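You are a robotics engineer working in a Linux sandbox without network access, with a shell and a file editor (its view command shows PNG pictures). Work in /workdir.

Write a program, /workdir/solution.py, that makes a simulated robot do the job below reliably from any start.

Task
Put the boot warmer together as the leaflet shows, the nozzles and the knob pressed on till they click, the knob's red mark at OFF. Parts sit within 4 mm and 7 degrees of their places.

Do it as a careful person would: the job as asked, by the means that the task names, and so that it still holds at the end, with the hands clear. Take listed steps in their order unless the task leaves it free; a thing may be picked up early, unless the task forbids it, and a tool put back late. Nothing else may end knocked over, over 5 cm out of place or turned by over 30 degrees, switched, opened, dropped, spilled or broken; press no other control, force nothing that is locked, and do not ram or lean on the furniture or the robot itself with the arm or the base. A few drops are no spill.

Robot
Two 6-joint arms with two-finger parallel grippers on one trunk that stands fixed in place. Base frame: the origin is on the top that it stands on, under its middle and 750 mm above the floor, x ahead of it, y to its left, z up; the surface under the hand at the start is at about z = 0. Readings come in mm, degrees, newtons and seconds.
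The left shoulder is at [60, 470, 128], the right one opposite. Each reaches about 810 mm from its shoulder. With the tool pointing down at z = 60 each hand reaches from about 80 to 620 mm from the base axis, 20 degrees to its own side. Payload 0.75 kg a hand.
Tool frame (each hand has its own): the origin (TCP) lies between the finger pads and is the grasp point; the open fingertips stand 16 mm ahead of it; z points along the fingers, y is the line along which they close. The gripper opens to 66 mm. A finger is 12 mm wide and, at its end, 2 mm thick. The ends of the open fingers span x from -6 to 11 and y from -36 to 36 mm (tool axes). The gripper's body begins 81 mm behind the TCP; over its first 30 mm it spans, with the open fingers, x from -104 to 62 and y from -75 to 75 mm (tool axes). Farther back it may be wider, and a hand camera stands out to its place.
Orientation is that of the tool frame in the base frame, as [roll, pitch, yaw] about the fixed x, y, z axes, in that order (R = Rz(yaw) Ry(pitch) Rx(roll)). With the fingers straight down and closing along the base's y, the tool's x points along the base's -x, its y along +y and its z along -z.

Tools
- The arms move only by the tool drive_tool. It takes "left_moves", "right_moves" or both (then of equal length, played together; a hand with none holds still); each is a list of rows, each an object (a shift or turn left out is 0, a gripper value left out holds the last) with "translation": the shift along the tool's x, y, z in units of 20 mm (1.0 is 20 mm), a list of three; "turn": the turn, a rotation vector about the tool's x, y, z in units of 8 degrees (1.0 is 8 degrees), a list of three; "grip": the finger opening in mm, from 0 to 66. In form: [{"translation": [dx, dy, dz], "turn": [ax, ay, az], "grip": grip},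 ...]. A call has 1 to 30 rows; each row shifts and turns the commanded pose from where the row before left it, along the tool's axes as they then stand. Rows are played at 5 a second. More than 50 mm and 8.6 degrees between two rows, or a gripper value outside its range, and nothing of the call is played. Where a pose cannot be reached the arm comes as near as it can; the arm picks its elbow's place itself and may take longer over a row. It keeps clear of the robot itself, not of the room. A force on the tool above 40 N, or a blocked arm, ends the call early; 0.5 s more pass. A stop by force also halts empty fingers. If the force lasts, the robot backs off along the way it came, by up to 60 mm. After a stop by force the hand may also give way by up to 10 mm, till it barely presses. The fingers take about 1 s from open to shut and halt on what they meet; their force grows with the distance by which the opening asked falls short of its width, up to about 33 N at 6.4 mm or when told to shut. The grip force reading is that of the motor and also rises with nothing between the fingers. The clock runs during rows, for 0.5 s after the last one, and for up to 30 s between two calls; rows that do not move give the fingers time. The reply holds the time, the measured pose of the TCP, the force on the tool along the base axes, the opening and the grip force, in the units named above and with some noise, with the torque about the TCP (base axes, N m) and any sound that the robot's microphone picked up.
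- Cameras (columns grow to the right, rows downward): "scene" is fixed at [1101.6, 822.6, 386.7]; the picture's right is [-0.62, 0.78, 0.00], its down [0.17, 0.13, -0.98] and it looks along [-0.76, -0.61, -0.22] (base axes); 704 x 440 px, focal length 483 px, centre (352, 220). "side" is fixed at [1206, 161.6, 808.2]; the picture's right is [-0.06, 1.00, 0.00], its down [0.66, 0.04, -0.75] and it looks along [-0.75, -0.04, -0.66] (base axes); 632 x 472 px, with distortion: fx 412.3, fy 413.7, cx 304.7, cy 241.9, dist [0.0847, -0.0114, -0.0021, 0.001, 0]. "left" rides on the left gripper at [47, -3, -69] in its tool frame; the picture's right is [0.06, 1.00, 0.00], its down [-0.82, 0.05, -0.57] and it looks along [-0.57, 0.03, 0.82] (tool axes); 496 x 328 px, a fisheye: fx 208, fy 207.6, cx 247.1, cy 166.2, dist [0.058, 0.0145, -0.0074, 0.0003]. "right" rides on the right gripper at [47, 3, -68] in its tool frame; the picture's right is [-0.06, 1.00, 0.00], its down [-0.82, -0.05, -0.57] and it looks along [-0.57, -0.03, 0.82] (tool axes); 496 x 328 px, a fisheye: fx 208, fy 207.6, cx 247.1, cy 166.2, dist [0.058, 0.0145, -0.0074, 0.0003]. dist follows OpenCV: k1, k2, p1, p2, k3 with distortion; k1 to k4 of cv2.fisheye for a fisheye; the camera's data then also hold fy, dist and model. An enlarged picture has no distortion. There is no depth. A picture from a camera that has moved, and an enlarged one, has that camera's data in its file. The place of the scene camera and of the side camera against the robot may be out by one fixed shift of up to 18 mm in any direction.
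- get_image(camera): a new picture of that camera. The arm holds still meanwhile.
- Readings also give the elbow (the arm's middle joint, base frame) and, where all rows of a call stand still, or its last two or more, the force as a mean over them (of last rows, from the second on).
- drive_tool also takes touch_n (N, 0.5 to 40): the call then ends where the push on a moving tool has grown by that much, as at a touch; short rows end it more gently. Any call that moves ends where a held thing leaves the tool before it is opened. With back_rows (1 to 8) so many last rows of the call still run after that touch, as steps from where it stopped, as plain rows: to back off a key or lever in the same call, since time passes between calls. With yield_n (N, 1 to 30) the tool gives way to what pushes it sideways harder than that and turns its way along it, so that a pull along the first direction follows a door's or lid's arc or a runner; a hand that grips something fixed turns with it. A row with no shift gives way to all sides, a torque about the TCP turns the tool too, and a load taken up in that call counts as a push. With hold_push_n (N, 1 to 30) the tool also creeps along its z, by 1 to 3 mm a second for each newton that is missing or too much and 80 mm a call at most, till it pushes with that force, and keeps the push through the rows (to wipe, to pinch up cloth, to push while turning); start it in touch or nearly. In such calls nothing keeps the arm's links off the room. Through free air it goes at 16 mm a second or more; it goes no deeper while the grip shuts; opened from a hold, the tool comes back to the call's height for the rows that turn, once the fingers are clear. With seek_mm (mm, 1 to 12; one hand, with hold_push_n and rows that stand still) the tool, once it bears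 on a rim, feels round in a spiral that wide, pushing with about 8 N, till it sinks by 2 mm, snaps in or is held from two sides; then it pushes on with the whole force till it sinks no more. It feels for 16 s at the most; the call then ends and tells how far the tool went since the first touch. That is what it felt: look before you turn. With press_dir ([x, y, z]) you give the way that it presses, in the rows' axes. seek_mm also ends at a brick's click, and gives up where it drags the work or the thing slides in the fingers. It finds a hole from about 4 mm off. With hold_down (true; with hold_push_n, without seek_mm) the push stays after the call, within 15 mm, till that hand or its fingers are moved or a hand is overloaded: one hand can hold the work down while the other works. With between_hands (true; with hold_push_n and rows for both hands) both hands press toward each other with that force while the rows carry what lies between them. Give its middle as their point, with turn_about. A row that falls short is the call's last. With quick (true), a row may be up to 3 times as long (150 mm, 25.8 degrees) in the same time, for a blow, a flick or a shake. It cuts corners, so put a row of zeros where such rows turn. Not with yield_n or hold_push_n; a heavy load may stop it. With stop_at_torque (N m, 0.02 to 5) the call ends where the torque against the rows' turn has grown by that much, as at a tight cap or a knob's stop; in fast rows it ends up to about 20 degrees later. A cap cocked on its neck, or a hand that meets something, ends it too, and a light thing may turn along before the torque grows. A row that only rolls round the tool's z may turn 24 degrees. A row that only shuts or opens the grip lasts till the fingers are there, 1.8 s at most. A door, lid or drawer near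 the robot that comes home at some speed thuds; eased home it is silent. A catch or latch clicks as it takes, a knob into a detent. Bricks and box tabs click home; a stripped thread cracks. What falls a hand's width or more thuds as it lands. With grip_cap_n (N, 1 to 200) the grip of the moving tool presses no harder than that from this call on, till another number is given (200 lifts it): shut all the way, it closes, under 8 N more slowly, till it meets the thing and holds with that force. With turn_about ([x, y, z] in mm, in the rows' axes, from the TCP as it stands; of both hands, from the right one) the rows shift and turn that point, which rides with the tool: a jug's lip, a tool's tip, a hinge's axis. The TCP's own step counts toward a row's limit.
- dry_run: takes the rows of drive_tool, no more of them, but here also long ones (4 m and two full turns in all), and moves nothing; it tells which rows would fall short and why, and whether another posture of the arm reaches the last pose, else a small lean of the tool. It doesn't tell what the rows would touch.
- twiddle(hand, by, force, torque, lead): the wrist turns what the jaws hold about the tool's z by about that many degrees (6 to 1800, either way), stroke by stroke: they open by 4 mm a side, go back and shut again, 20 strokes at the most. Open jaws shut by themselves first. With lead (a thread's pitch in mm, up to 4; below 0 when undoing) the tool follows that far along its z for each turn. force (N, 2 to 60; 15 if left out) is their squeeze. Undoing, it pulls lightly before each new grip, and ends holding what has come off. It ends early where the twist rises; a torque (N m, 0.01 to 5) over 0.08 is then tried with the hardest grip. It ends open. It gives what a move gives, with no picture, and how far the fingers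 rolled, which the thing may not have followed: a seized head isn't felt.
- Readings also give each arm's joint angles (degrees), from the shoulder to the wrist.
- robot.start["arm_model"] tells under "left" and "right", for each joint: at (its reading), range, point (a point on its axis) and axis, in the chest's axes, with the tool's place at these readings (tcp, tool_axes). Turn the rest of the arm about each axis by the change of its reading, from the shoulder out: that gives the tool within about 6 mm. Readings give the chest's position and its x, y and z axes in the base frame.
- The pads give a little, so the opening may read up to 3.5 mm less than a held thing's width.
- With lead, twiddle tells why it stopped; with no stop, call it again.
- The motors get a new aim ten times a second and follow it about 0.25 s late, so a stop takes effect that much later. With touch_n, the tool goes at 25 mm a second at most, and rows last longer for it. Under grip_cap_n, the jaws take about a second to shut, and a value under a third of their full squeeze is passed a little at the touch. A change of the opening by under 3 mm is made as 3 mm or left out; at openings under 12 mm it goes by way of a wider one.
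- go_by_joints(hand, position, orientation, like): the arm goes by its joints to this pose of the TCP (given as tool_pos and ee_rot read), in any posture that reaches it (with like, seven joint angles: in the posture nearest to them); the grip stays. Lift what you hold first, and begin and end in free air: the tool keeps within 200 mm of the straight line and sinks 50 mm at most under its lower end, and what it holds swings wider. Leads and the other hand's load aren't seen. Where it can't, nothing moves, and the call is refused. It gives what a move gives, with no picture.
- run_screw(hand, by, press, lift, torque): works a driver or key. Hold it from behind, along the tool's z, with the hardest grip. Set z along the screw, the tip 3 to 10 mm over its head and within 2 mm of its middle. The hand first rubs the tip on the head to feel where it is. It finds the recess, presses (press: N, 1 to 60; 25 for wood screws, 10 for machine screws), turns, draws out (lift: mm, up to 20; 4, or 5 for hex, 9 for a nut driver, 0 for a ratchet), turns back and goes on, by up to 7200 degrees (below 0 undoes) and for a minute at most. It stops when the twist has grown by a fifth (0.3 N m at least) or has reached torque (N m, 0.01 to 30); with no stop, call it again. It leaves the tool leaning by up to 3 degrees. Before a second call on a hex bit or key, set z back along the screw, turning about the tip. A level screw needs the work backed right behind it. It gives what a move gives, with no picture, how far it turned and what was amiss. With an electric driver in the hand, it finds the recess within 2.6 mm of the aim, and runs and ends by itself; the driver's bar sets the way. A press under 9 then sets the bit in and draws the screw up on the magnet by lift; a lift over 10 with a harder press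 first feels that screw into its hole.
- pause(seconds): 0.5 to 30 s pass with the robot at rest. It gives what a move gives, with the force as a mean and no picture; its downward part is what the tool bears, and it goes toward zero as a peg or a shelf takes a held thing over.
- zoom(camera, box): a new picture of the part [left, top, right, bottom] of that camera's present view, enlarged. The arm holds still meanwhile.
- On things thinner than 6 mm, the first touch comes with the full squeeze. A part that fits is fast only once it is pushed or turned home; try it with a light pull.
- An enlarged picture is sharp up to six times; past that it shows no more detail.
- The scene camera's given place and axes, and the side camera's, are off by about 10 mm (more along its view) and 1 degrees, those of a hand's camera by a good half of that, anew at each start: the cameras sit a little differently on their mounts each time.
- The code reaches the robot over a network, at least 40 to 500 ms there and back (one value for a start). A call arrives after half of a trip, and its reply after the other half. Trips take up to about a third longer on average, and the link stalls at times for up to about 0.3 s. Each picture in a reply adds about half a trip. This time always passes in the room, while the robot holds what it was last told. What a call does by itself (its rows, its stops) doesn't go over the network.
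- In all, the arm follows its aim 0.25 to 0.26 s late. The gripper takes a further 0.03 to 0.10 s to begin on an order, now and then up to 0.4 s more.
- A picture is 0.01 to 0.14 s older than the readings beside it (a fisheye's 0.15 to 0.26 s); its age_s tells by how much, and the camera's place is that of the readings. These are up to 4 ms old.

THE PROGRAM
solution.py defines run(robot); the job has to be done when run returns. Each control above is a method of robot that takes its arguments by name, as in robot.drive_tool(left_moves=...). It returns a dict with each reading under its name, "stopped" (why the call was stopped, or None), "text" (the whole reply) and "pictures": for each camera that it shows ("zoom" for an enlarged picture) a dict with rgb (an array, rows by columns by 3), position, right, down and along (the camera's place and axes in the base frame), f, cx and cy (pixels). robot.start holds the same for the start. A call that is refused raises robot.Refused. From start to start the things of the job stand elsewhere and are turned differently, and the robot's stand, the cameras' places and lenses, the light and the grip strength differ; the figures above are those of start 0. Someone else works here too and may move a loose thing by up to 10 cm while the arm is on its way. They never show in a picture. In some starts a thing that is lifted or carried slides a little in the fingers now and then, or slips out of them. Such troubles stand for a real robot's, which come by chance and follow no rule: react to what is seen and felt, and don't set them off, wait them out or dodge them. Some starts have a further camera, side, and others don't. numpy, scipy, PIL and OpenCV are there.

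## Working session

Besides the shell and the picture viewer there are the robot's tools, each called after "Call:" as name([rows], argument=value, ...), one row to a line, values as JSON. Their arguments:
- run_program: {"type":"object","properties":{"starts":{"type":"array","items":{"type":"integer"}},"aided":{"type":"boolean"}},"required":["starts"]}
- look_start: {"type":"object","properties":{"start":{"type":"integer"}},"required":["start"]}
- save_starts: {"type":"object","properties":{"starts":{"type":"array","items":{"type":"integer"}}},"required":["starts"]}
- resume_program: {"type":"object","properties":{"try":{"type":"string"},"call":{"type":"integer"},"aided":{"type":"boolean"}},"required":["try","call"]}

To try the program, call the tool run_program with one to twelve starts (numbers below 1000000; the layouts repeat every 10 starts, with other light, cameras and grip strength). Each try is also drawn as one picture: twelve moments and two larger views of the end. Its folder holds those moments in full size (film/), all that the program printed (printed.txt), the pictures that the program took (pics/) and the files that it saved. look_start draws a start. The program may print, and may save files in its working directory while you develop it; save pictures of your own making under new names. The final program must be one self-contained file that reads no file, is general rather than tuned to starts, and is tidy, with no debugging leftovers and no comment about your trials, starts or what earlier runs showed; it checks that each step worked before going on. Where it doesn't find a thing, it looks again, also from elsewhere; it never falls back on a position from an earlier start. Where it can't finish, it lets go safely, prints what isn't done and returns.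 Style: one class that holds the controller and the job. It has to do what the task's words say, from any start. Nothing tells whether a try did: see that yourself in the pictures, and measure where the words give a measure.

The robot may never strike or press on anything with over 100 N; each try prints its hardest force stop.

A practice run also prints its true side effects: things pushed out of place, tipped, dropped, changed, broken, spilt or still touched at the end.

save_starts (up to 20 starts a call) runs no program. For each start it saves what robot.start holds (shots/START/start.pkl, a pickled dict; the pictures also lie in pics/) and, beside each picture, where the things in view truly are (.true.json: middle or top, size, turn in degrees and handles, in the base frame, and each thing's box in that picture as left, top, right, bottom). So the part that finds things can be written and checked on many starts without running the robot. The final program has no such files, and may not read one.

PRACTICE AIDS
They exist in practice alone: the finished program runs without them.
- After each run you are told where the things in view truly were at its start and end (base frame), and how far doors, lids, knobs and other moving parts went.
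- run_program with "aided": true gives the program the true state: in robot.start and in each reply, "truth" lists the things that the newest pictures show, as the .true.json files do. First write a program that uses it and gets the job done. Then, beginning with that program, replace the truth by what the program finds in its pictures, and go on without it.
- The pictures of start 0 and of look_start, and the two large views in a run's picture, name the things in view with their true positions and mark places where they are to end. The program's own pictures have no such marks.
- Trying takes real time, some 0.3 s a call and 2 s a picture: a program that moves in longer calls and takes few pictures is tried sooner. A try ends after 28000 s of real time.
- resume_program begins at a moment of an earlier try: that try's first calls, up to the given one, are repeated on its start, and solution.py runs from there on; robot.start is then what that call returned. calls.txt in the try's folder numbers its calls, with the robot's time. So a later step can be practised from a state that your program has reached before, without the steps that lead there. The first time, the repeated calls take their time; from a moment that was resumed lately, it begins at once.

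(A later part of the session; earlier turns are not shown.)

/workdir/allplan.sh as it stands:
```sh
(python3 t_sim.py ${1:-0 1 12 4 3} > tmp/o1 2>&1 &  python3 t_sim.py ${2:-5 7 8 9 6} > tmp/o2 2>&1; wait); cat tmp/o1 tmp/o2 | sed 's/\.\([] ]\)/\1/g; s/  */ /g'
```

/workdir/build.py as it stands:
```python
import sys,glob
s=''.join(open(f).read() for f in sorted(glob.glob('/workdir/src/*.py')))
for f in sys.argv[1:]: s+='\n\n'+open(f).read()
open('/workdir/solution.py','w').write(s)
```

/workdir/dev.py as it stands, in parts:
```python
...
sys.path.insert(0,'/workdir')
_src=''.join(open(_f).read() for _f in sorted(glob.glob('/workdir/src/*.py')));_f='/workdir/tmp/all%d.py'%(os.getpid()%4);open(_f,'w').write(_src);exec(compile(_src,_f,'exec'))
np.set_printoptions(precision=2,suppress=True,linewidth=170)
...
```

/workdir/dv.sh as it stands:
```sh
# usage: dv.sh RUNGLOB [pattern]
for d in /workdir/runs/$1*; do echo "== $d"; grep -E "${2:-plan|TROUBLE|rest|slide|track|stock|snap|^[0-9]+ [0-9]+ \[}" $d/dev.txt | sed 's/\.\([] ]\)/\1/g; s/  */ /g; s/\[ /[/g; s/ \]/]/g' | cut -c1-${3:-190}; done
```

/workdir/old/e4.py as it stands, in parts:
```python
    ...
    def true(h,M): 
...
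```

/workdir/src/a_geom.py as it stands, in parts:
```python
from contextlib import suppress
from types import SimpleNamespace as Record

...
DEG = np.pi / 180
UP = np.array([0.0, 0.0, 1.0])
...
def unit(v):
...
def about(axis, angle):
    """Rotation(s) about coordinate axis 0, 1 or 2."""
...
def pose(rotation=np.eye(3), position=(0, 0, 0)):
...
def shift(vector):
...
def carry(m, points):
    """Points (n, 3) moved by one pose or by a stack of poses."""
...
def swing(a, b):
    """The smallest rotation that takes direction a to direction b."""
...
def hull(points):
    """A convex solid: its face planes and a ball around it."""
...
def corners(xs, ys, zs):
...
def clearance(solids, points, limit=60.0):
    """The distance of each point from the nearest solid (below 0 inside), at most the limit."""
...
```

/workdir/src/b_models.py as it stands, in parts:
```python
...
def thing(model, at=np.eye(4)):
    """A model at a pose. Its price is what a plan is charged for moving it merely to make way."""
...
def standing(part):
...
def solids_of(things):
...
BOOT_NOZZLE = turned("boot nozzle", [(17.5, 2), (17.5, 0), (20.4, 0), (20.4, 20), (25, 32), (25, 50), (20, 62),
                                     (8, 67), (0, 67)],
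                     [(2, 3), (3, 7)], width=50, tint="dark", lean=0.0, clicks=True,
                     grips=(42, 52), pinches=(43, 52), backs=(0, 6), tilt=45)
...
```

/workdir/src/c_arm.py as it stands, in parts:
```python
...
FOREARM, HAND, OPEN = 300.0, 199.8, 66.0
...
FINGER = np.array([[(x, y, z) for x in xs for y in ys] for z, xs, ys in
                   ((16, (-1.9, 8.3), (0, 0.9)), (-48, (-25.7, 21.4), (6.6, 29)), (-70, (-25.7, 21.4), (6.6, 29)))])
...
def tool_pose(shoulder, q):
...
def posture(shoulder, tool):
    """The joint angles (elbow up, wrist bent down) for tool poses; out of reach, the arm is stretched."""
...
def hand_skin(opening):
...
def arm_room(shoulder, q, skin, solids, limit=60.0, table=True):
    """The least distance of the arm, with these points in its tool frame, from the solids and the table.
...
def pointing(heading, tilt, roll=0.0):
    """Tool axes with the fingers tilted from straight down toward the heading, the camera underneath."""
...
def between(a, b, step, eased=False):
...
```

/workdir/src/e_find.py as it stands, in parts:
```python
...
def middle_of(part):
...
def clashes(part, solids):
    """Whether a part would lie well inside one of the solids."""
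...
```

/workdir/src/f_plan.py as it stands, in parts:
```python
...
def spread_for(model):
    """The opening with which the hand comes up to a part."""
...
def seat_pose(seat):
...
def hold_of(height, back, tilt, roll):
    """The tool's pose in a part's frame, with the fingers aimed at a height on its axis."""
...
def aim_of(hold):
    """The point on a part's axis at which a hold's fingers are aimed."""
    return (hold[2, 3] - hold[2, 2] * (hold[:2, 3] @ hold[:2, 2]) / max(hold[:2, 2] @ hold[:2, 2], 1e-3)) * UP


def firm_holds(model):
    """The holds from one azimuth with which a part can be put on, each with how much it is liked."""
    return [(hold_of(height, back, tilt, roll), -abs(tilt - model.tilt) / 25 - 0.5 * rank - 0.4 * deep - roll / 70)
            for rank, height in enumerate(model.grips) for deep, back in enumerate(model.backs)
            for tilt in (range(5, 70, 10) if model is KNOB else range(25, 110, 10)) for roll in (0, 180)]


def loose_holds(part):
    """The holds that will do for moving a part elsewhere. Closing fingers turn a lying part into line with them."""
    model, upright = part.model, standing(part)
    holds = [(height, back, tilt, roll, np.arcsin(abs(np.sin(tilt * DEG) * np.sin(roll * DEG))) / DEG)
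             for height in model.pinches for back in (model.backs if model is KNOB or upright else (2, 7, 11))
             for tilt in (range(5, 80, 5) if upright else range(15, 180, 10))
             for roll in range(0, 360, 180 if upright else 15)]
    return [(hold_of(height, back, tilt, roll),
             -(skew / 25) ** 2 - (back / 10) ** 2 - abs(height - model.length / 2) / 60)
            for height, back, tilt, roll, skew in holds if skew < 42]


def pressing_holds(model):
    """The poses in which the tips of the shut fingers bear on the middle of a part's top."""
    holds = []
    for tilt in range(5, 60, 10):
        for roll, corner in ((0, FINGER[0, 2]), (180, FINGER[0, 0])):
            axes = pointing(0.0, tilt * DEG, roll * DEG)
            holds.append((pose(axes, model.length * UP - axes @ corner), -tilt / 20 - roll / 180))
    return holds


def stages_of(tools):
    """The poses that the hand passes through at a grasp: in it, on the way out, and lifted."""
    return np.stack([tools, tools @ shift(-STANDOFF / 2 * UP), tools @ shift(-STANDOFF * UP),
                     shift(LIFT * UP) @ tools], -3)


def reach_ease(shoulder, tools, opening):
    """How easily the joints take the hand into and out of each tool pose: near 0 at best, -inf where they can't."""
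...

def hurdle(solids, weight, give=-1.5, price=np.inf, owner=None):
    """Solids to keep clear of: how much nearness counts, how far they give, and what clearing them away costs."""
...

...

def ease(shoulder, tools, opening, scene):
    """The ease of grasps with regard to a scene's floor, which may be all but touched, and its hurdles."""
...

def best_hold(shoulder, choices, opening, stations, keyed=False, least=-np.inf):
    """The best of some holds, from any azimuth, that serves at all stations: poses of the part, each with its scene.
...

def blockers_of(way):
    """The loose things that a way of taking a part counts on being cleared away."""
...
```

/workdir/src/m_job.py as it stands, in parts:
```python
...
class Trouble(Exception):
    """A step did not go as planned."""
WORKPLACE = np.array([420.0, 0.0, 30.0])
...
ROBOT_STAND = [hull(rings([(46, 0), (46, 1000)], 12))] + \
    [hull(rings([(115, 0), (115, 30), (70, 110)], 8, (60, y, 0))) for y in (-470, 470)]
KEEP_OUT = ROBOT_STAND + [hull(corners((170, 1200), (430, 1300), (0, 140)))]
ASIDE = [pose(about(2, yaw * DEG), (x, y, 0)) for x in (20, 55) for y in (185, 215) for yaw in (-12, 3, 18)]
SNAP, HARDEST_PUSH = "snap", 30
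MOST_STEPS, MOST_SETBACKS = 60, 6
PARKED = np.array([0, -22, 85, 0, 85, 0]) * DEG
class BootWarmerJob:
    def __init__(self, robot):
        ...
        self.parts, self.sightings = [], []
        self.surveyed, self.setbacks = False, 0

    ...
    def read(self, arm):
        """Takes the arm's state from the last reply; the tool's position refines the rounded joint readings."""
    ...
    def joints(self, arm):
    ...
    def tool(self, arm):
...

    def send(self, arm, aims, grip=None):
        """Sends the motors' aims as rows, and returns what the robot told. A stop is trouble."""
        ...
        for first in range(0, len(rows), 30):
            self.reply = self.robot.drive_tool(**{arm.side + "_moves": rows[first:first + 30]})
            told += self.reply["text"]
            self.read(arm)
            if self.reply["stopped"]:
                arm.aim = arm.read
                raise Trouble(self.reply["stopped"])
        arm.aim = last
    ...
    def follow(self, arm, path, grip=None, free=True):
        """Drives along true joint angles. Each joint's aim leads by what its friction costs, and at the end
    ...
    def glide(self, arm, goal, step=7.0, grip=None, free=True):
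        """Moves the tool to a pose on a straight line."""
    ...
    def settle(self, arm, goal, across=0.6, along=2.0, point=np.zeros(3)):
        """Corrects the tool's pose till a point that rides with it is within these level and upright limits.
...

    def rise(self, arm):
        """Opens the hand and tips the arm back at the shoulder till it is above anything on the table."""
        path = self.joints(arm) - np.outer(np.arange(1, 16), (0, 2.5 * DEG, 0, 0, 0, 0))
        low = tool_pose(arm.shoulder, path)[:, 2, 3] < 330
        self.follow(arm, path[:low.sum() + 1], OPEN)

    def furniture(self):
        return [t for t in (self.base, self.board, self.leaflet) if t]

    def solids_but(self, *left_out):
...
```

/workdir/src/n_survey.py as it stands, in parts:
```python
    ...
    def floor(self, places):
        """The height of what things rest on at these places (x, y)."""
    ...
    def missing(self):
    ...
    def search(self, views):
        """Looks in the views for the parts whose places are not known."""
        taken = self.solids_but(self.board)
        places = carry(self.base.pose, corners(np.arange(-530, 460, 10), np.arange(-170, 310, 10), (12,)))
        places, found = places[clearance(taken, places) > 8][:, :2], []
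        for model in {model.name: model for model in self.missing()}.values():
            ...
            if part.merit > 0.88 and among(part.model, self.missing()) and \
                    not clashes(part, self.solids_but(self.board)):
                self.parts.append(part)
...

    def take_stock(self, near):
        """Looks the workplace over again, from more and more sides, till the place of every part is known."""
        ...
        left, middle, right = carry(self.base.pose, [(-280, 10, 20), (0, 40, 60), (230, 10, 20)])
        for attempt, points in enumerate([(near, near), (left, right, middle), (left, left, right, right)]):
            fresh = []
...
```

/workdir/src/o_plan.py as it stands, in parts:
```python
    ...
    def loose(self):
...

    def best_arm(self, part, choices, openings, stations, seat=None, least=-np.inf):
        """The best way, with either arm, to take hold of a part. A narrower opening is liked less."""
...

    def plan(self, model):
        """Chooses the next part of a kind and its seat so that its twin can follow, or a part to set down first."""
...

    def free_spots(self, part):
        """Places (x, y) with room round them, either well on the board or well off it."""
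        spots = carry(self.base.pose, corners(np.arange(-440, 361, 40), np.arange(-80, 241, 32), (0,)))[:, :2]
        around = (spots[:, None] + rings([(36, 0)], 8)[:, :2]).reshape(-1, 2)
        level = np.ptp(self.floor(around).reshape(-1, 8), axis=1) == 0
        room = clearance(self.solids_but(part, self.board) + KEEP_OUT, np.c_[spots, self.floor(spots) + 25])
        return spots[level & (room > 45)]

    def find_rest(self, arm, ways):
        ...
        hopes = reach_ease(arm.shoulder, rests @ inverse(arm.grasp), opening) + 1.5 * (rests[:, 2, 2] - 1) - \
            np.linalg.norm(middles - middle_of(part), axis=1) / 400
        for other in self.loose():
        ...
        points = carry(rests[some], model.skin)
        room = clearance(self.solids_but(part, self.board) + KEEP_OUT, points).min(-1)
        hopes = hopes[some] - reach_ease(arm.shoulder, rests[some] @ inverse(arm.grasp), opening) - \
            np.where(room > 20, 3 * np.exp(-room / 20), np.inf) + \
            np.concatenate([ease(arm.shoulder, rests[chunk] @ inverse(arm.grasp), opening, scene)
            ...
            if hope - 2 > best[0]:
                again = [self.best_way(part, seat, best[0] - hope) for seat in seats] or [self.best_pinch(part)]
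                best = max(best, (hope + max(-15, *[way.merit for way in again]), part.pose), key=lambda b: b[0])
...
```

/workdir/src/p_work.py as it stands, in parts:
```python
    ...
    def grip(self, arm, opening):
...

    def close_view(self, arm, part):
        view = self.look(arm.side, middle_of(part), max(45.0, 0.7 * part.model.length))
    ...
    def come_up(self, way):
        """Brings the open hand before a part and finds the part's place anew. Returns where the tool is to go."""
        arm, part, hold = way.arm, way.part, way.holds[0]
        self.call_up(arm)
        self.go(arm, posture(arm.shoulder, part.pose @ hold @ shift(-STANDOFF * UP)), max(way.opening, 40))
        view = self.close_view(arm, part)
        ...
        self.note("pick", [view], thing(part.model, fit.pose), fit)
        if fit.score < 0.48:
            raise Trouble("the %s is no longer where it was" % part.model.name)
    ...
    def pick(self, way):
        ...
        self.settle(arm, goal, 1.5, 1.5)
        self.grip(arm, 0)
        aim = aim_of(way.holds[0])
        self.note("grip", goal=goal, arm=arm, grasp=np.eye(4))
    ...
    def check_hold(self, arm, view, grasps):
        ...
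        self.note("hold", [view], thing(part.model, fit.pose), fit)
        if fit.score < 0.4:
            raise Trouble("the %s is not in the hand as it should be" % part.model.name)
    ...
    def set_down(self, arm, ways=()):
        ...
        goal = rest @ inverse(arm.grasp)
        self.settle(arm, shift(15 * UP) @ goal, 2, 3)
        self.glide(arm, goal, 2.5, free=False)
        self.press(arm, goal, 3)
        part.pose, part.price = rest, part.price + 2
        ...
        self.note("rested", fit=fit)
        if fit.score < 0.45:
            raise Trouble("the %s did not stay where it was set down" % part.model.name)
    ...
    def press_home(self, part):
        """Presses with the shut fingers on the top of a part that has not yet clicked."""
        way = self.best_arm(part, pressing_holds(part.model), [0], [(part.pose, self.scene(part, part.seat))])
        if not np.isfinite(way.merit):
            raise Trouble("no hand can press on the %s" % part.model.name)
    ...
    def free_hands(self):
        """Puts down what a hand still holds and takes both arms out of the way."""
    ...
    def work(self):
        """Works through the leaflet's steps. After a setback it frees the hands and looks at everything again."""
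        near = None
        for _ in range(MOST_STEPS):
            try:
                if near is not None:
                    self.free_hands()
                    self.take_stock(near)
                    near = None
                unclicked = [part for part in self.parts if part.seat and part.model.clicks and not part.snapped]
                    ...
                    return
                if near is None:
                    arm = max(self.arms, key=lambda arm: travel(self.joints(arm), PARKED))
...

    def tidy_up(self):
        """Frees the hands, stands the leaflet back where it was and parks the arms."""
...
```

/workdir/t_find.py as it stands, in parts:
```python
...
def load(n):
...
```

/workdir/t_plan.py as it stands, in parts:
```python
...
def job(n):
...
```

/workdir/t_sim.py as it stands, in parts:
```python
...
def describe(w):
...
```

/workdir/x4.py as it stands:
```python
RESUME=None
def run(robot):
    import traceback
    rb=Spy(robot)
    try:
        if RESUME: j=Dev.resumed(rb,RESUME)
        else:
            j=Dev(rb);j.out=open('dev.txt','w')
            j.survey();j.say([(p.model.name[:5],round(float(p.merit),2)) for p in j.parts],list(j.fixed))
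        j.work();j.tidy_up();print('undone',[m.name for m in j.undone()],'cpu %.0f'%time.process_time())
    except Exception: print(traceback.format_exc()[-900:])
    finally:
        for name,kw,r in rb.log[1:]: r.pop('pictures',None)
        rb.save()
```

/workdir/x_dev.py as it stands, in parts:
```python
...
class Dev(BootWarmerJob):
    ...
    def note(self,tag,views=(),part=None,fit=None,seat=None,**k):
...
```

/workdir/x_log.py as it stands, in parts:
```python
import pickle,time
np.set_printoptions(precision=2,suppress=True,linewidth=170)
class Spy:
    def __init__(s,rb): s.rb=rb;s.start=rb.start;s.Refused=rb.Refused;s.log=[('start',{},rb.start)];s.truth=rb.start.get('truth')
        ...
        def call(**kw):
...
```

```bash
cd /workdir && python3 - <<'E'
import pickle,sys
sys.path.insert(0,'/workdir')
log=pickle.load(open('/workdir/runs/021_start7/log.pkl','rb'))
for k in range(478,492):
    n,kw,r=log[k]
    if n=='drive_tool': print(k,list(kw),len(list(kw.values())[0]),r['left_tool_pos'],r['left_joint angles'],r['right_tool_pos'],[t['centre'] for t in r['truth'] if 'bottle' in t['name']])
for k in range(253,267):
    n,kw,r=log[k]
    if n=='drive_tool': print(k,len(list(kw.values())[0]),r['left_tool_pos'],r['left_wrist_force'])
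print({t['name']:(t['centre'],t['size']) for t in log[0][2]['truth'] if not any(w in t['name'] for w in('tube','nozzle','knob','warmer'))})
E
sh dv.sh 021_start6 "plan|TROUBLE|rest|slide|stock|pick|grip" | sed -n '1,14p;24,52p'; sh dv.sh 021_start3 "plan|TROUBLE|rest|slide|stock|pick|grip" | tail -12
```

```text
478 ['left_moves'] 6 [152.4, 703.0, 255.7] [-93.7, -39.3, 0.0, 127.3, 34.7, 70.9, -156.6] [381.3, -470.1, 399.2] [[85.0, 792.0, 200.0]]
480 ['left_moves'] 30 [354.6, 542.7, 368.3] [-19.3, -25.5, 0.0, 93.1, 8.4, 82.1, -29.7] [381.3, -470.1, 399.2] [[85.0, 792.0, 200.0]]
481 ['left_moves'] 14 [377.2, 468.7, 397.6] [-1.0, -21.7, 0.0, 84.3, 2.0, 85.2, 1.6] [381.3, -470.1, 399.2] []
486 ['left_moves'] 23 [177.8, 674.1, 285.8] [-48.6, -17.9, 0.0, 99.1, -14.2, 107.1, -49.3] [381.3, -470.1, 399.2] [[85.0, 792.0, 200.0]]
488 ['left_moves'] 30 [120.9, 751.3, 259.8] [-88.1, -2.1, 0.0, 89.9, 16.1, 111.1, 48.8] [381.3, -470.1, 399.2] [[65.0, 794.0, 203.0]]
489 ['left_moves'] 21 [36.4, 797.4, 258.6] [-112.3, 7.2, 0.0, 84.7, 34.0, 113.5, 107.3] [381.3, -470.1, 399.2] []
491 ['left_moves'] 30 [294.0, 699.3, 307.8] [-54.9, -7.8, 0.0, 85.3, 17.5, 98.9, 52.8] [381.3, -470.1, 399.2] []
253 5 [639.1, 152.6, 65.9] [4.9, -1.6, 1.0]
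255 8 [642.3, 130.6, 52.7] [-0.7, 0.1, -0.6]
256 4 [639.9, 130.3, 49.9] [-3.6, 0.5, -0.2]
257 4 [640.5, 130.2, 50.1] [3.5, -1.2, -0.4]
258 4 [641.2, 130.5, 48.7] [4.5, -1.0, 0.1]
259 9 [646.3, 110.3, 39.5] [1.2, -1.0, 2.9]
260 4 [643.7, 108.7, 39.0] [2.9, -2.7, 7.1]
261 4 [644.4, 108.3, 38.8] [5.0, -4.6, 6.6]
262 4 [647.8, 115.0, 41.4] [3.9, -2.7, 7.8]
263 5 [647.7, 113.3, 38.9] [3.4, -2.6, 8.5]
264 4 [642.7, 114.1, 32.6] [-0.2, -1.3, 2.9]
265 4 [645.0, 114.3, 31.5] [-6.6, 1.5, 0.0]
266 1 [644.3, 114.7, 28.9] [-5.4, 1.7, 0.4]
{}
== /workdir/runs/021_start6
62 158 plan knob m-5.4 at [438 208 19] left PINCH tilt5 z12 b11 sk0 op54 q[-34 25 94 -1 56 10]
64 196 pick score 0.54 n179 moved [-1.66 0.01 0.45] [0.57 0.87 0.01] #0
68 205 grip off [0.47 0.09 -0.75] [0.12 -0.08 -0.02] F [-1.5 1.5 -1] op 30.5
70 208 rest (array([553.9 , 277.27, 19]), array([0., 0., 1]))
80 234 rested score 0.46 n180
80 234 plan knob m-1.7 at [556 276 20] left seat tilt25 z11 b11 sk0 op52 q[-18 28 94 -16 36 33]
83 245 pick score 0.65 n153 moved [-1.17 0.46 0.09] [0.81 0.67 0] #3
87 254 grip off [-0.8 0.28 -1.03] [0.13 0.18 0.17] F [0.6 0.1 0.5] op 31.1
120 306 plan short tube m-1.0 at [190 -4 62] right seat tilt45 z58 b0 sk0 op52 q[58 23 101 56 54 -106]
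125 325 pick score 0.72 n234 moved [1.6 0.56 0.57] [0.26 0.14 -0] #16
133 340 grip off [1.06 1.02 0.19] [0.33 -0 0.11] F [0 1 0.3] op 30.2
163 388 plan short tube m-1.5 at [545 202 62] left seat tilt45 z58 b0 sk0 op52 q[-17 29 91 -55 43 89]
167 403 pick score 0.65 n232 moved [-1.83 0.75 0.36] [0.04 -0.37 0] #29
278 652 grip off [-0.88 -0.76 0.35] [0.02 -0.22 -0.61] F [0 -1.2 0.9] op 30.8
280 655 rest (array([553.9 , 277.27, 91.5]), array([0., 0., 1]))
290 676 rested score 0.65 n146
290 676 plan mitten nozzle m-7.9 at [667 109 19]L left PINCH tilt65 flip z46 b7 sk14 op63 q[-32 57 44 4 44 -13]
293 689 pick score 0.81 n151 moved [-2.47 -0.09 -0.31] [-0.65 -0.96 -0.12] #58
297 697 grip off [-0.68 0.56 0.62] [0.09 0.17 0.09] F [3.7 -2.3 0.1] op 33.3
299 700 rest (array([264.78, -55.95, 46]), array([0., 0., 1]))
314 737 rested score 0.12 n156
314 737 TROUBLE the mitten nozzle did not stay where it was set down
327 779 stock [('knob', 1.45), ('mitte', 0.18), ('mitte', 1.65), ('boot ', 0.42), ('short', 0.98), ('short', 1.29), ('long ', 1.28), ('boot ', 0.62), ('long ', 1.23)]
327 779 plan mitten nozzle m-2.9 at [203 -36 28]L left seat tilt75 z18 b3 sk0 op61 q[-82 41 69 27 75 61]
333 814 pick score 0.66 n218 moved [-3.06 0.62 1.84] [0.45 -0.94 0.27] #61
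341 828 grip off [0.3 -0.8 0.96] [-0.12 0.01 -0.08] F [0.2 -1.1 0.1] op 39.5
375 886 plan long tube m-1.2 at [260 -274 83] right seat tilt45 z75 b0 sk0 op52 q[15 1 133 47 69 -132]
380 906 pick score 0.75 n136 moved [1.27 1.85 1.37] [0.32 -0.35 0] #74
385 916 grip off [-0.25 0.35 -0.04] [-0.05 -0.32 -0.15] F [-0.2 1 0.5] op 30.5
416 970 plan long tube m-1.4 at [556 279 92] left seat tilt25 z75 b0 sk0 op52 q[-21 23 90 1 42 -2]
420 987 pick score 0.64 n136 moved [0.44 -0.57 -0.37] [-0.46 -0.5 0] #87
431 1006 grip off [-1.22 0.18 2.23] [-0.06 0.28 0.09] F [1.5 -0.3 1.1] op 30.8
457 1048 plan boot nozzle m-0.8 at [311 -168 34]L right seat tilt45 z42 b0 sk0 op66 q[28 18 119 57 57 60]
461 1063 pick score 0.83 n182 moved [1.73 1.46 2.53] [0.89 0.34 -0.06] #100
467 1074 grip off [-1.02 -0.33 0.5] [-0.12 0.15 -0] F [0 0.6 1.2] op 48.4
501 1132 plan boot nozzle m-inf at [728 142 25]L
501 1132 TROUBLE no hand can take the boot nozzle
513 1162 stock [('knob', 1.49), ('mitte', 1.49), ('short', 0.99), ('short', 1.01), ('long ', 1.11), ('long ', 1.37), ('boot ', 1.57), ('boot ', 1.37), ('mitte', 1.59)]
513 1162 plan boot nozzle m-inf at [727 142 25]L
513 1162 TROUBLE no hand can take the boot nozzle
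525 1198 stock [('knob', 1.46), ('mitte', 1.56), ('short', 0.96), ('short', 0.93), ('long ', 1.02), ('long ', 1.37), ('boot ', 1.59), ('boot ', 1.31), ('mitte', 1.58)]
525 1198 plan boot nozzle m-inf at [727 142 25]L
359 748 grip off [-0.62 -0.35 -0.54] [-0.1 -0.06 0.02] F [0.4 1.7 1.5] op 47.2
394 802 plan boot nozzle m-13.5 at [745 186 25]L left PINCH tilt65 z43 b11 sk27 op66 q[-26 59 46 24 27 112]
394 802 slide (np.float64(-0.5330563563199227), array([20., 215]), array([0., -0., -12]))
406 843 plan boot nozzle m-10.5 at [745 186 25]L left PINCH tilt65 z43 b11 sk27 op66 q[-26 59 46 24 27 112]
410 867 pick score 0.84 n182 moved [-2.76 1.88 1.56] [0.38 -0.39 -0.04] #104
414 875 grip off [1.33 0.52 0.46] [0.1 -0.52 -0.08] F [5.1 -2.5 -0.3] op 50.8
416 878 rest (array([752.57, 247.83, 33.5]), array([0., 0., 1]))
426 899 rested score 0.77 n178
426 899 plan boot nozzle m-1.6 at [752 250 34] left seat tilt45 z42 b0 sk0 op66 q[-17 59 40 -4 36 5]
428 905 pick score 0.79 n196 moved [1.42 0.95 1.03] [0.46 0.47 0] #107
433 915 grip off [-0.35 1.1 -0.3] [0.27 0.45 0.25] F [-5.7 1.8 0.2] op 47.2
462 962 slide (np.float64(-0.6777897649890174), array([176.61, 232.32]), array([-0 , 0 , 29.76]))
```

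```bash
cd /workdir && cat > tr.py <<'E'
import pickle,sys,glob
import numpy as np
# usage: tr.py RUN first last [name]  -> changes of true places
d=glob.glob('/workdir/runs/'+sys.argv[1]+'*')[0];log=pickle.load(open(d+'/log.pkl','rb'));a,b=int(sys.argv[2]),int(sys.argv[3]);pat=sys.argv[4] if len(sys.argv)>4 else ''
seen=set()
for k,(n,kw,r) in enumerate(log):
    new=[]
    for t in r.get('truth') or []:
        key=(t['name'],tuple(t['centre']),t.get('tilt'))
        if key not in seen and pat in t['name']: new.append('%s %s y%d t%d'%(t['name'][:5],[int(c) for c in t['centre']],t.get('yaw',0),t.get('tilt',0)))
        seen.add(key)
    if a<=k<=b and (new or r.get('stopped')):
        s=[x[:-6] for x in kw if x.endswith('_moves')]
        print(k,(r[s[0]+'_tool_pos'],r[s[0]+'_wrist_force'],r[s[0]+'_opening']) if s else n,r.get('stopped') or '',*new)
E
python3 tr.py 021_start6 200 316 nozzle | tail -32; sh dv.sh 021_start6 "^(29[0-9]|30[0-9]|31[0-4]) " | tail -9; python3 -c "
import json
for n in (0,):
    print([(t['name'],t['centre'],t['size']) for t in json.load(open('/workdir/shots/%d/pics/000_side.true.json'%n))['things'][12:]])
import pickle
print([(n,pickle.load(open('/workdir/shots/%d/start.pkl'%n,'rb'))['left_tool_pos'],pickle.load(open('/workdir/shots/%d/start.pkl'%n,'rb'))['right_tool_pos']) for n in (0,1,12,3,4,5,6,7,8,9)])"
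```

```text
229 ([399.0, 45.0, 186.2], [-1.9, -1.9, -1.9], 38.6)  mitte [397, 51, 203] y-100 t1
230 ([402.0, 44.9, 188.9], [1.2, 0.2, -1.0], 38.6)  mitte [400, 51, 205] y-100 t0
231 ([401.1, 45.6, 190.0], [-0.8, -0.6, 0.1], 38.6)  mitte [399, 52, 207] y-100 t0
232 ([401.2, 44.9, 188.9], [-0.8, -0.2, -1.2], 38.6)  mitte [399, 51, 206] y-100 t0
237 ([400.5, 45.1, 186.1], [-0.3, -0.3, -0.4], 38.6)  mitte [398, 51, 203] y-99 t1
238 ([401.9, 45.7, 186.3], [1.1, 2.5, 0.5], 38.6)  mitte [399, 52, 203] y-100 t0
239 ([399.9, 44.7, 185.0], [-0.4, -1.0, -1.6], 38.6)  mitte [398, 51, 201] y-99 t1
240 ([400.7, 45.0, 185.5], [0.7, 0.3, -0.8], 38.6)  mitte [398, 51, 202] y-99 t1
241 ([401.6, 45.2, 186.0], [2.3, 2.0, 0.8], 38.6)  mitte [399, 51, 203] y-100 t0
242 ([402.6, 45.3, 174.3], [1.8, 1.6, 3.0], 38.6)  mitte [400, 51, 191] y-99 t0
243 ([402.4, 45.5, 170.4], [1.1, 0.9, 4.0], 38.6)  mitte [400, 52, 187] y-99 t1
244 ([402.0, 45.0, 169.6], [-0.6, -1.1, 5.2], 38.6)  mitte [399, 51, 186] y-99 t0
245 ([401.7, 44.6, 168.1], [-0.2, 1.4, 5.5], 38.6)  mitte [399, 51, 185] y-99 t0
246 ([401.7, 44.7, 167.8], [1.5, 1.7, 11.4], 38.6)  mitte [399, 51, 185] y-99 t1
247 ([401.9, 44.7, 166.3], [0.1, 1.1, 16.9], 38.6)  mitte [399, 51, 183] y-99 t0
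248 ([401.9, 44.5, 165.8], [-0.6, 0.5, 18.4], 38.6)  mitte [399, 51, 183] y-99 t1
249 ([401.6, 44.3, 162.2], [2.5, 3.3, 21.1], 38.6)  mitte [399, 51, 179] y-99 t0
250 ([401.6, 44.4, 162.4], [3.9, 3.6, 2.5], 38.6)  mitte [399, 50, 179] y-99 t0
297 ([655.2, 119.2, 24.2], [3.7, -2.3, 0.1], 33.3)  mitte [669, 112, 18] y62 t100 boot  [726, 145, 25] y-16 t90
298 ([655.1, 118.7, 67.1], [-1.9, 1.1, -0.9], 33.3)  mitte [670, 112, 61] y62 t101 boot  [728, 145, 25] y-16 t90
299 zoom  mitte [669, 112, 63] y62 t100
300 ([392.3, -29.1, 249.8], [1.8, -3.8, -0.1], 33.3)  mitte [396, -44, 242] y-33 t81
301 ([263.7, -51.7, 86.0], [-0.2, 0.0, -0.6], 33.3)  mitte [269, -56, 71] y-142 t1
303 ([264.1, -49.4, 81.0], [0.1, 1.7, 1.0], 33.3)  mitte [270, -55, 66] y-141 t0
304 ([264.3, -51.6, 80.9], [0.5, 1.6, 5.3], 33.3)  mitte [270, -57, 66] y-142 t1
306 ([263.1, -50.2, 81.0], [1.0, -3.6, 7.3], 33.3)  mitte [269, -56, 66] y-142 t0
307 ([263.0, -49.4, 80.8], [1.1, -4.9, 9.2], 33.3)  mitte [269, -55, 66] y-142 t1
308 ([262.9, -49.0, 80.8], [-0.3, -3.3, 11.4], 33.3)  mitte [269, -54, 66] y-142 t1
309 ([264.6, -51.0, 80.4], [0.1, 0.8, 15.7], 33.3)  mitte [271, -56, 66] y-142 t0
311 ([264.7, -50.0, 80.8], [1.1, -4.9, 5.8], 33.3)  mitte [271, -55, 66] y-142 t1
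312 ([264.2, -46.8, 77.0], [0.4, -1.5, 0.0], 60.2)  mitte [209, -43, 28] y-88 t101
313 ([223.8, -9.6, 88.6], [0.6, -0.3, -0.8], 60.2)  mitte [205, -34, 28] y-171 t101
290 676 plan mitten nozzle m-7.9 at [667 109 19]L left PINCH tilt65 flip z46 b7 sk14 op63 q[-32 57 44 4 44 -13]
293 689 pick score 0.81 n151 moved [-2.47 -0.09 -0.31] [-0.65 -0.96 -0.12] #58
297 697 grip off [-0.68 0.56 0.62] [0.09 0.17 0.09] F [3.7 -2.3 0.1] op 33.3
299 700 hold score 0.79 n101 moved [1.71 1.03 1.86] [0.17 1.35 3.57] #59
299 700 rest (array([264.78, -55.95, 46]), array([0., 0., 1]))
302 717 hold score 0.73 n98 moved [1.59 -0.3 -0.81] [0.12 0.4 0.23] #60
310 731 push 3 off [1.12 -1.94 21.41] [-1.71 -1.13 -0.02] F [-0.2 2 20] op 33.3 
314 737 rested score 0.12 n156
314 737 TROUBLE the mitten nozzle did not stay where it was set downTraceback (most recent call last):
  File "<string>", line 4, in <module>
    print([(t['name'],t['centre'],t['size']) for t in json.load(open('/workdir/shots/%d/pics/000_side.true.json'%n))['things'][12:]])
                                  ~^^^^^^^^
KeyError: 'size'
```

```bash
cd /workdir
python3 - <<'E'
import pickle
print([(n,[round(x) for x in s['left_tool_pos']],[round(x) for x in s['right_tool_pos']]) for n in (0,1,12,3,4,5,6,7,8,9,10,11,13) for s in [pickle.load(open('/workdir/shots/%d/start.pkl'%n,'rb'))]])
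def sub(f,a,b,n=1):
    s=open('/workdir/src/'+f).read();assert a in s,(f,a);open('/workdir/src/'+f,'w').write(s.replace(a,b,n))
def cut(f,a,b,new):
    s=open('/workdir/src/'+f).read();i=s.index(a);j=s.index(b,i) if b else len(s);open('/workdir/src/'+f,'w').write(s[:i]+new+s[j:])
cut('f_plan.py','def firm_holds','def stages_of','''def firm_holds(model):
    """The holds from one azimuth with which a part can be put on, each with how much it is liked."""
    return [(hold_of(height, back, tilt, roll), -abs(tilt - model.tilt) / 25 - 0.5 * rank - 0.4 * deep - roll / 70)
            for rank, height in enumerate(model.grips) for deep, back in enumerate(model.backs)
            for tilt in (range(5, 70, 10) if model is KNOB else range(25, 110, 10)) for roll in (0, 180)]


def pressing_holds(model):
    """The poses in which the tips of the shut fingers bear on the middle of a part's top."""
    holds = []
    for tilt in range(5, 60, 10):
        for roll, corner in ((0, FINGER[0, 2]), (180, FINGER[0, 0])):
            axes = pointing(0.0, tilt * DEG, roll * DEG)
            holds.append((pose(axes, model.length * UP - axes @ corner), -tilt / 20 - roll / 180))
    return holds


def loose_holds(part, room, rng, count=80000):
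    """Random holds that will do for moving a part elsewhere, and how much each is liked.

    Closing fingers turn a lying part into line with them, which it needs room for."""
    model, upright = part.model, standing(part)
    heading, tilt, roll, back = rng.uniform((-np.pi, 0, -np.pi, model.backs[0]), (np.pi, 80 * DEG, np.pi, 15), (count, 4)).T
    axes = part.pose[:3, :3].T @ pointing(heading, tilt, np.round(roll / np.pi) * np.pi if upright else roll)
    height, skew = rng.choice(model.pinches, count), np.arcsin(abs(axes[:, 2, 1])) / DEG
    liking = -(skew / 25) ** 2 * (1 + 6 * np.exp(-max(room, 0) / 10)) - ((back - model.backs[0]) / 8) ** 2 - \\
        abs(height - model.length / 2) / 60
    fit = (skew < 42) & (upright | (abs(axes[:, 2, 2]) < 0.97))
    return pose(axes, np.outer(height, UP) - back[:, None] * axes[..., 2])[fit], liking[fit]


''')
cut('f_plan.py','def hurdle(','def ease(','''def hurdle(solids, weight, price=np.inf, owner=None):
    """Solids to keep clear of, how much nearness to them counts, and what it costs to clear them away."""
    return Record(solids=solids, weight=weight, price=price, owner=owner)


def hurdle_of(t):
    """A loose thing as a hurdle. At a touch it would fall over or roll away."""
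    return hurdle(solids_of([t]), 7, t.price, t)


def hindrances(shoulder, tools, opening, hurdles):
    """For each hurdle, what it costs the grasps at these tool poses; inf where it is in the way."""
    q, skin = posture(shoulder, stages_of(tools)), hand_skin(opening)
    rooms = [(h, arm_room(shoulder, q, skin, h.solids, 30.0, False).min(-1)) for h in hurdles]
    return [np.where(room > 1.5, h.weight * (np.exp(-room / 7) - np.exp(-30 / 7)), np.inf) for h, room in rooms]


''')
sub('f_plan.py','def best_hold(shoulder, choices, opening, stations, keyed=False, least=-np.inf):','def best_hold(shoulder, opening, least, choices, stations, keyed):')
sub('f_plan.py','def blockers_of','''def best_loose_hold(shoulder, opening, least, choices, stations):
    """The same for a great many holds, each from its own azimuth, at a single station."""
    (holds, liking), ((at, scene),), best = choices, stations, (-np.inf, [])
    hopes = liking + np.concatenate([reach_ease(shoulder, at @ some, opening) for some in np.array_split(holds, 8)])
    for some in np.array_split(np.argsort(-hopes)[:3600], 60):
        if hopes[some[0]] <= max(best[0], least) + 0.4:
            break
        merits = ease(shoulder, at @ holds[some], opening, scene) + liking[some]
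        if merits.max() > max(best[0], least):
            best = merits.max(), [holds[some[merits.argmax()]]]
    return best


def blockers_of''')
sub('f_plan.py','''    return (hold[2, 3] - hold[2, 2] * (hold[:2, 3] @ hold[:2, 2]) / max(hold[:2, 2] @ hold[:2, 2], 1e-3)) * UP''','''    return (hold[2, 3] - hold[2, 2] * (hold[:2, 3] @ hold[:2, 2]) / max(hold[:2, 2] @ hold[:2, 2], 1e-9)) * UP''')
cut('o_plan.py','    def best_arm','    def plan(','''    def best_arm(self, part, seat, stations, finder, openings, least=-np.inf):
        """The best way, with either arm, to take hold of a part. A narrower opening is liked less."""
        best = Record(merit=-np.inf, part=part, seat=seat, stations=stations)
        for opening in openings:
            cost = (openings[0] - opening) / 12
            for arm in sorted(self.arms, key=lambda arm: np.linalg.norm(arm.shoulder - middle_of(part))):
                merit, holds = finder(arm.shoulder, opening, max(least, best.merit) + cost, stations=stations)
                if holds:
                    best.merit, best.holds, best.arm, best.opening = merit - cost, holds, arm, opening
        return best

    def best_way(self, part, seat, least=-12):
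        """The best way to take a part straight to a seat. After setbacks, other ways get a chance."""
        choices = [(hold, liking + self.rng.normal() * 0.2 * self.setbacks) for hold, liking in firm_holds(part.model)]
        stations = [(part.pose, self.scene(part, None, [])), (seat_pose(seat), self.scene(part, seat, []))]
        return self.best_arm(part, seat, stations, partial(best_hold, choices=choices, keyed=part.model is KNOB),
                             [spread_for(part.model)], least)

    def best_pinch(self, part, staying=(), count=80000):
        """The best way merely to lift a part."""
        scene = self.scene(part, None, staying)
        scene.hurdles += [] if standing(part) else [hurdle(solids_of([part]), 2.5)]
        room = clearance(solids_of(t for t in self.loose() if t is not part), carry(part.pose, part.model.skin)).min()
        return self.best_arm(part, None, [(part.pose, scene)],
                             partial(best_loose_hold, choices=loose_holds(part, room, self.rng, count)),
                             np.linspace(min(OPEN, part.model.width + 22), part.model.width + 8, 3))

''')
sub('f_plan.py','rng, count=80000):','rng, count):')
sub('f_plan.py','''    heading, tilt, roll, back = rng.uniform((-np.pi, 0, -np.pi, model.backs[0]), (np.pi, 80 * DEG, np.pi, 15), (count, 4)).T
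''','''    heading, roll = rng.uniform(-np.pi, np.pi, (2, count))
    tilt, back = rng.uniform(0, 80 * DEG, count), rng.uniform(model.backs[0], 15, count)
''')
sub('a_geom.py','from types import','from functools import partial\nfrom types import')
sub('p_work.py','''        way = self.best_arm(part, pressing_holds(part.model), [0], [(part.pose, self.scene(part, part.seat))])
''','''        way = self.best_arm(part, part.seat, [(part.pose, self.scene(part, part.seat))],
                            partial(best_hold, choices=pressing_holds(part.model), keyed=False), [40])
''')
sub('p_work.py','max(way.opening, 40))','way.opening)')
# spots: pegs count
sub('o_plan.py','''    def free_spots(self, part):''','''    def raised(self, part):
        """All that stands above the floor, but for a part."""
        return self.solids_but(part, self.board) + solids_of([self.board])[1:] + KEEP_OUT

    def free_spots(self, part):''')
sub('o_plan.py','clearance(self.solids_but(part, self.board) + KEEP_OUT, np.c_[spots, self.floor(spots) + 25])','clearance(self.raised(part), np.c_[spots, self.floor(spots) + 12])')
sub('o_plan.py','clearance(self.solids_but(part, self.board) + KEEP_OUT, points)','clearance(self.raised(part), points)')
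sub('o_plan.py','np.where(room > 20, 3 * np.exp(-room / 20), np.inf)','np.where(room > 14, 3 * np.exp(-room / 20), np.inf)')
sub('o_plan.py','(room > 45)','(room > 38)')
sub('o_plan.py','[self.best_pinch(part)]','\\\n                    [self.best_pinch(part, count=4000)]')
sub('o_plan.py','np.linalg.norm(middles - middle_of(part), axis=1) / 400','np.linalg.norm(middles - middle_of(part), axis=1) / 400 + \\\n            0.3 * self.setbacks * np.repeat(self.rng.normal(size=len(spots)), len(turns))')
sub('o_plan.py','np.arange(-440, 361, 40), np.arange(-80, 241, 32)','np.arange(-440, 361, 30), np.arange(-70, 241, 28)')
sub('p_work.py','''        self.settle(arm, shift(15 * UP) @ goal, 2, 3)
        self.glide(arm, goal, 2.5, free=False)
''','''        self.glide(arm, shift(15 * UP) @ goal)
        self.glide(arm, goal, 2.5, free=False)
        if self.tool(arm)[2, 3] > goal[2, 3] + 8:
            raise Trouble("the %s met something on its way down" % part.model.name)
''')
sub('p_work.py','fit.score < 0.48','fit.score < FOUND');sub('p_work.py','fit.score < 0.45','fit.score < FOUND');sub('p_work.py','fit.score < 0.4:','fit.score < FOUND:')
sub('m_job.py','MOST_STEPS, ','FOUND = 0.37\nMOST_STEPS, ')
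sub('m_job.py','KEEP_OUT = ROBOT_STAND + [hull(corners((170, 1200), (430, 1300), (0, 140)))]','''SURROUNDINGS = [hull(corners((170, 1200), (430, 900), (0, 140))), hull(corners((-700, -210), (-900, 900), (0, 480)))] + \\
    [hull(corners((-300, 1200), (720 * side, 1400 * side), (0, 480))) for side in (-1, 1)]
KEEP_OUT = ROBOT_STAND + SURROUNDINGS''')
cut('m_job.py','    def rise(','    def furniture','''    def rise(self, arm):
        """Opens the hand, tips the arm back till it is above anything on the table, and swings it in if need be."""
        path = self.joints(arm) - np.outer(np.arange(1, 16), (0, 2.5 * DEG, 0, 0, 0, 0))
        path = path[:(tool_pose(arm.shoulder, path)[:, 2, 3] < 330).sum() + 1]
        ahead = path[-1] * (path[-1, 0] * arm.shoulder[1] < 0, 1, 1, 1, 1, 1)
        self.follow(arm, np.vstack([path, between(path[-1], ahead, 24, True)]), OPEN)

''')
sub('n_survey.py','taken = self.solids_but(self.board)\n','taken = self.solids_but(self.board) + ROBOT_STAND\n')
sub('n_survey.py','not clashes(part, self.solids_but(self.board)):','not clashes(part, self.solids_but(self.board) + ROBOT_STAND):')
sub('n_survey.py','places[clearance(taken, places) > 8]','places[(clearance(taken, places) > 8) & (clearance(ROBOT_STAND, places) > 25)]')
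# gentle grip, focus
sub('m_job.py','def send(self, arm, aims, grip=None):','def send(self, arm, aims, grip=None, **options):')
sub('m_job.py','rows[first:first + 30]})','rows[first:first + 30]}, **options)')
sub('p_work.py','''    def close_view(''','''    def close_gently(self, arm):
        """Shuts the fingers slowly and lightly, so that nothing is flicked away, and then squeezes."""
        for _ in range(4):
            before = arm.opening
            self.send(arm, [arm.aim] * 5, 0, grip_cap_n=6)
            self.note("soft", text=(arm.opening, self.reply[arm.side + "_grasp_force"]))
            if arm.opening > before - 1:
                break
        self.send(arm, [arm.aim] * 4, 0, grip_cap_n=200)
        self.note("firm", text=(arm.opening, self.reply[arm.side + "_grasp_force"]))

    def close_view(''')
sub('p_work.py','''        self.grip(arm, 0)
        aim = aim_of''','''        self.close_gently(arm)
        aim = aim_of''')
sub('p_work.py','''        arm, part, hold = way.arm, way.part, way.holds[0]
''','''        arm, part, hold = way.arm, way.part, way.holds[0]
        self.focus = middle_of(part)
''')
sub('p_work.py','''        near = None
        for _ in range(MOST_STEPS):
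            try:
                if near is not None:
                    self.free_hands()
                    self.take_stock(near)
                    near = None''','''        in_doubt = bool(self.missing())
        for _ in range(MOST_STEPS):
            try:
                if in_doubt:
                    self.free_hands()
                    self.take_stock()
                    in_doubt = False''')
cut('p_work.py','                if near is None:','    def tidy_up','                in_doubt = True\n\n')
sub('n_survey.py','def take_stock(self, near):','def take_stock(self):');sub('n_survey.py','[(near, near), ','[(self.focus, self.focus), ')
sub('m_job.py','self.surveyed, self.setbacks = False, 0','self.surveyed, self.setbacks, self.focus = False, 0, WORKPLACE')
sub('m_job.py','''            if self.reply["stopped"]:
                arm.aim = arm.read
''','''            if self.reply["stopped"]:
                arm.aim, self.focus = arm.read, np.clip(self.tool(arm)[:3, 3], (150, -250, 30), (700, 300, 30))
''')
E
cat > t_far.py <<'E'
from t_sim import *
j=job(6);j.leaflet.pose=ASIDE[3];j.parts=[];
for r in (727,744,755,765):
    o=[]
    for ang in (90,70,45,20):
        d=unit(np.array([668,-328,0.]));ax=about(2,ang*DEG)@d
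        p=thing(BOOT_NOZZLE,pose(swing(UP,ax),np.array([60,470,25])+r*d-ax*33.5));j.parts=[p];t=time.time()
        w=j.best_pinch(p);o.append(describe(w)[6:] if np.isfinite(w.merit) else 'none')
    print(r,*o,'%.1fs'%(time.time()-t),sep='\n  ')
E
(python3 t_far.py | sed 's/\.\([] ]\)/\1/g; s/  */ /g' > tmp/o3 &) ; timeout 570 sh allplan.sh "3 5 0" "6 7 1"; cat tmp/o3
```

```text
[(0, [312, 732, 230], [329, -132, 242]), (1, [296, 195, 286], [337, -107, 241]), (12, [315, 164, 282], [397, -470, 274]), (3, [311, 170, 242], [279, -80, 284]), (4, [322, 148, 242], [271, -104, 292]), (5, [326, 139, 241], [323, -146, 242]), (6, [267, 115, 289], [342, -94, 241]), (7, [312, 168, 242], [396, -471, 236]), (8, [301, 744, 230], [344, -86, 240]), (9, [300, 190, 279], [397, -470, 273]), (10, [312, 732, 230], [336, -112, 241]), (11, [305, 181, 243], [347, -70, 240]), (13, [323, 146, 242], [341, -95, 241])]
== 3
 leaflet m-0.5 left [ 20 215] -12 for boot l m-14.3 tilt74 z43 b12 op66 [745 189]L sk22 q[ 60 40 -0 34 129] 1s
 stage boot l m-10.9 tilt69 z43 b12 op66 [745 189]L sk26 q[ 61 39 12 35 123] -> [633 343] [0 0 1] 3s
 leaflet m-0.6 left [177 235] 30 for () 0s
 steps 11 49s
== 5
 leaflet m-0.6 left [ 20 215] -12 for short l m-11.3 tilt53 z101 b4 op54 [734 171] sk0 q[ 56 39 -24 36 31] 1s
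 stage short l m-8.1 tilt54 z101 b4 op54 [734 171] sk0 q[ 53 44 -15 30 19] -> [322 230] [0 0 1] 2s
 stage mitte r m-8.8 tilt55 z46 b8 op63 [605 35]L sk13 q[ 65 36 37 38 114] -> [151 19] [0 0 1] 17s
 leaflet m-0.5 left [185 269] 36 for () 0s
 steps 12 109s
== 0
 stage mitte l m-9.2 tilt98 flip z30 b13 op63 [621 133]L sk4 q[ 48 57 -11 48 101] -> [236 104] [ 0.8 0.6 -0.2] 4s
 steps 10 70s
== 6
 stage knob l m-4.2 tilt6 z12 b12 op54 [440 210] sk0 q[24 95 -1 55 4] -> [299 168] [0 0 1] 27s
 leaflet m-0.6 left [ 20 215] -12 for mitte l m-16.0 tilt54 flip z16 b4 op63 [668 111]L sk4 q[59 44 -7 31 5] 1s
 clear long l m-0.7 tilt31 z119 b1 op54 [585 153] sk0 q[33 66 -1 50 1] -> [633 343] [0 0 1] 4s
 clear boot l m-9.7 tilt95 z43 b14 op62 [711 147]L sk10 q[59 40 3 38 90] -> [363 231] [ 0.8 -0.6 0 ] 3s
 put mitte l m-6.8 tilt55 flip z18 b3 op61 [445 95] sk0 q[ 66 11 -54 133 -74]
 leaflet m-0.6 left [216 279] 45 for () 0s
 steps 13 95s
== 7
 leaflet m-0.6 left [ 55 215] 3 for mitte l m-16.2 tilt75 flip z46 b10 op49 [644 92]L sk11 q[ 60 36 -18 55 62] 1s
 stage mitte l m-12.6 tilt76 flip z46 b12 op49 [644 92]L sk4 q[ 58 40 -16 52 69] -> [364 272] [ 0.9 0.3 -0.2] 3s
 leaflet m-0.7 left [204 270] 55 for () 0s
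 steps 11 43s
== 1
 stage mitte r m-4.9 tilt100 z30 b4 op63 [232 -9]L sk1 q[32 80 -0 67 73] -> [151 19] [ 0.8 0.6 -0.2] 2s
 put mitte l m-5.5 tilt25 z42 b7 op61 [445 95] sk0 q[ 44 33 26 106 -92]
 stage long r m-6.2 tilt109 flip z22 b5 op54 [ 163 -243]L sk1 q[ 17 112 2 71 9] -> [ 83 -168] [-0.5 -0.9 0 ] 1s
 steps 11 129s
727
 l m-7.6 tilt91 z43 b13 op62 [713 150]L sk6 q[ 60 39 1 40 -96]
 l m-6.5 tilt123 z43 b10 op66 [713 150]L sk23 q[ 62 40 40 39 -84]
 l m-4.6 tilt123 z43 b8 op66 [713 150]L sk20 q[ 59 43 6 31 -36]
 l m-2.8 tilt141 z43 b1 op66 [713 150]L sk2 q[ 61 43 25 27 -42]
 2.2s
744
 l m-8.8 tilt97 flip z52 b15 op58 [728 142]L sk11 q[60 41 16 31 87]
 l m-8.1 tilt118 z43 b13 op66 [728 142]L sk20 q[ 64 34 27 37 -78]
 l m-5.9 tilt138 z43 b11 op66 [728 142]L sk15 q[ 64 38 40 31 -67]
 l m-3.5 tilt144 z43 b4 op66 [728 142]L sk5 q[ 64 39 21 24 -37]
 2.1s
755
 l m-9.7 tilt98 flip z52 b15 op58 [738 137]L sk10 q[64 33 16 34 86]
 l m-9.7 tilt105 flip z43 b12 op66 [738 137]L sk35 q[ 64 36 -3 28 142]
 l m-7.6 tilt139 z43 b14 op66 [738 137]L sk15 q[ 63 43 51 22 -85]
 l m-5.9 tilt149 z43 b9 op66 [738 137]L sk2 q[ 65 39 41 22 -67]
 2.0s
765
 l m-13.2 tilt92 flip z43 b14 op62 [747 133]L sk39 q[ 64 36 3 26 127]
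 none
 none
 none
 1.5s
```

```bash
cd /workdir && python3 build.py x_log.py x_dev.py x4.py && python3 -m pyflakes solution.py 2>&1 | head
```

```text
python3.13: No module named pyflakes
```

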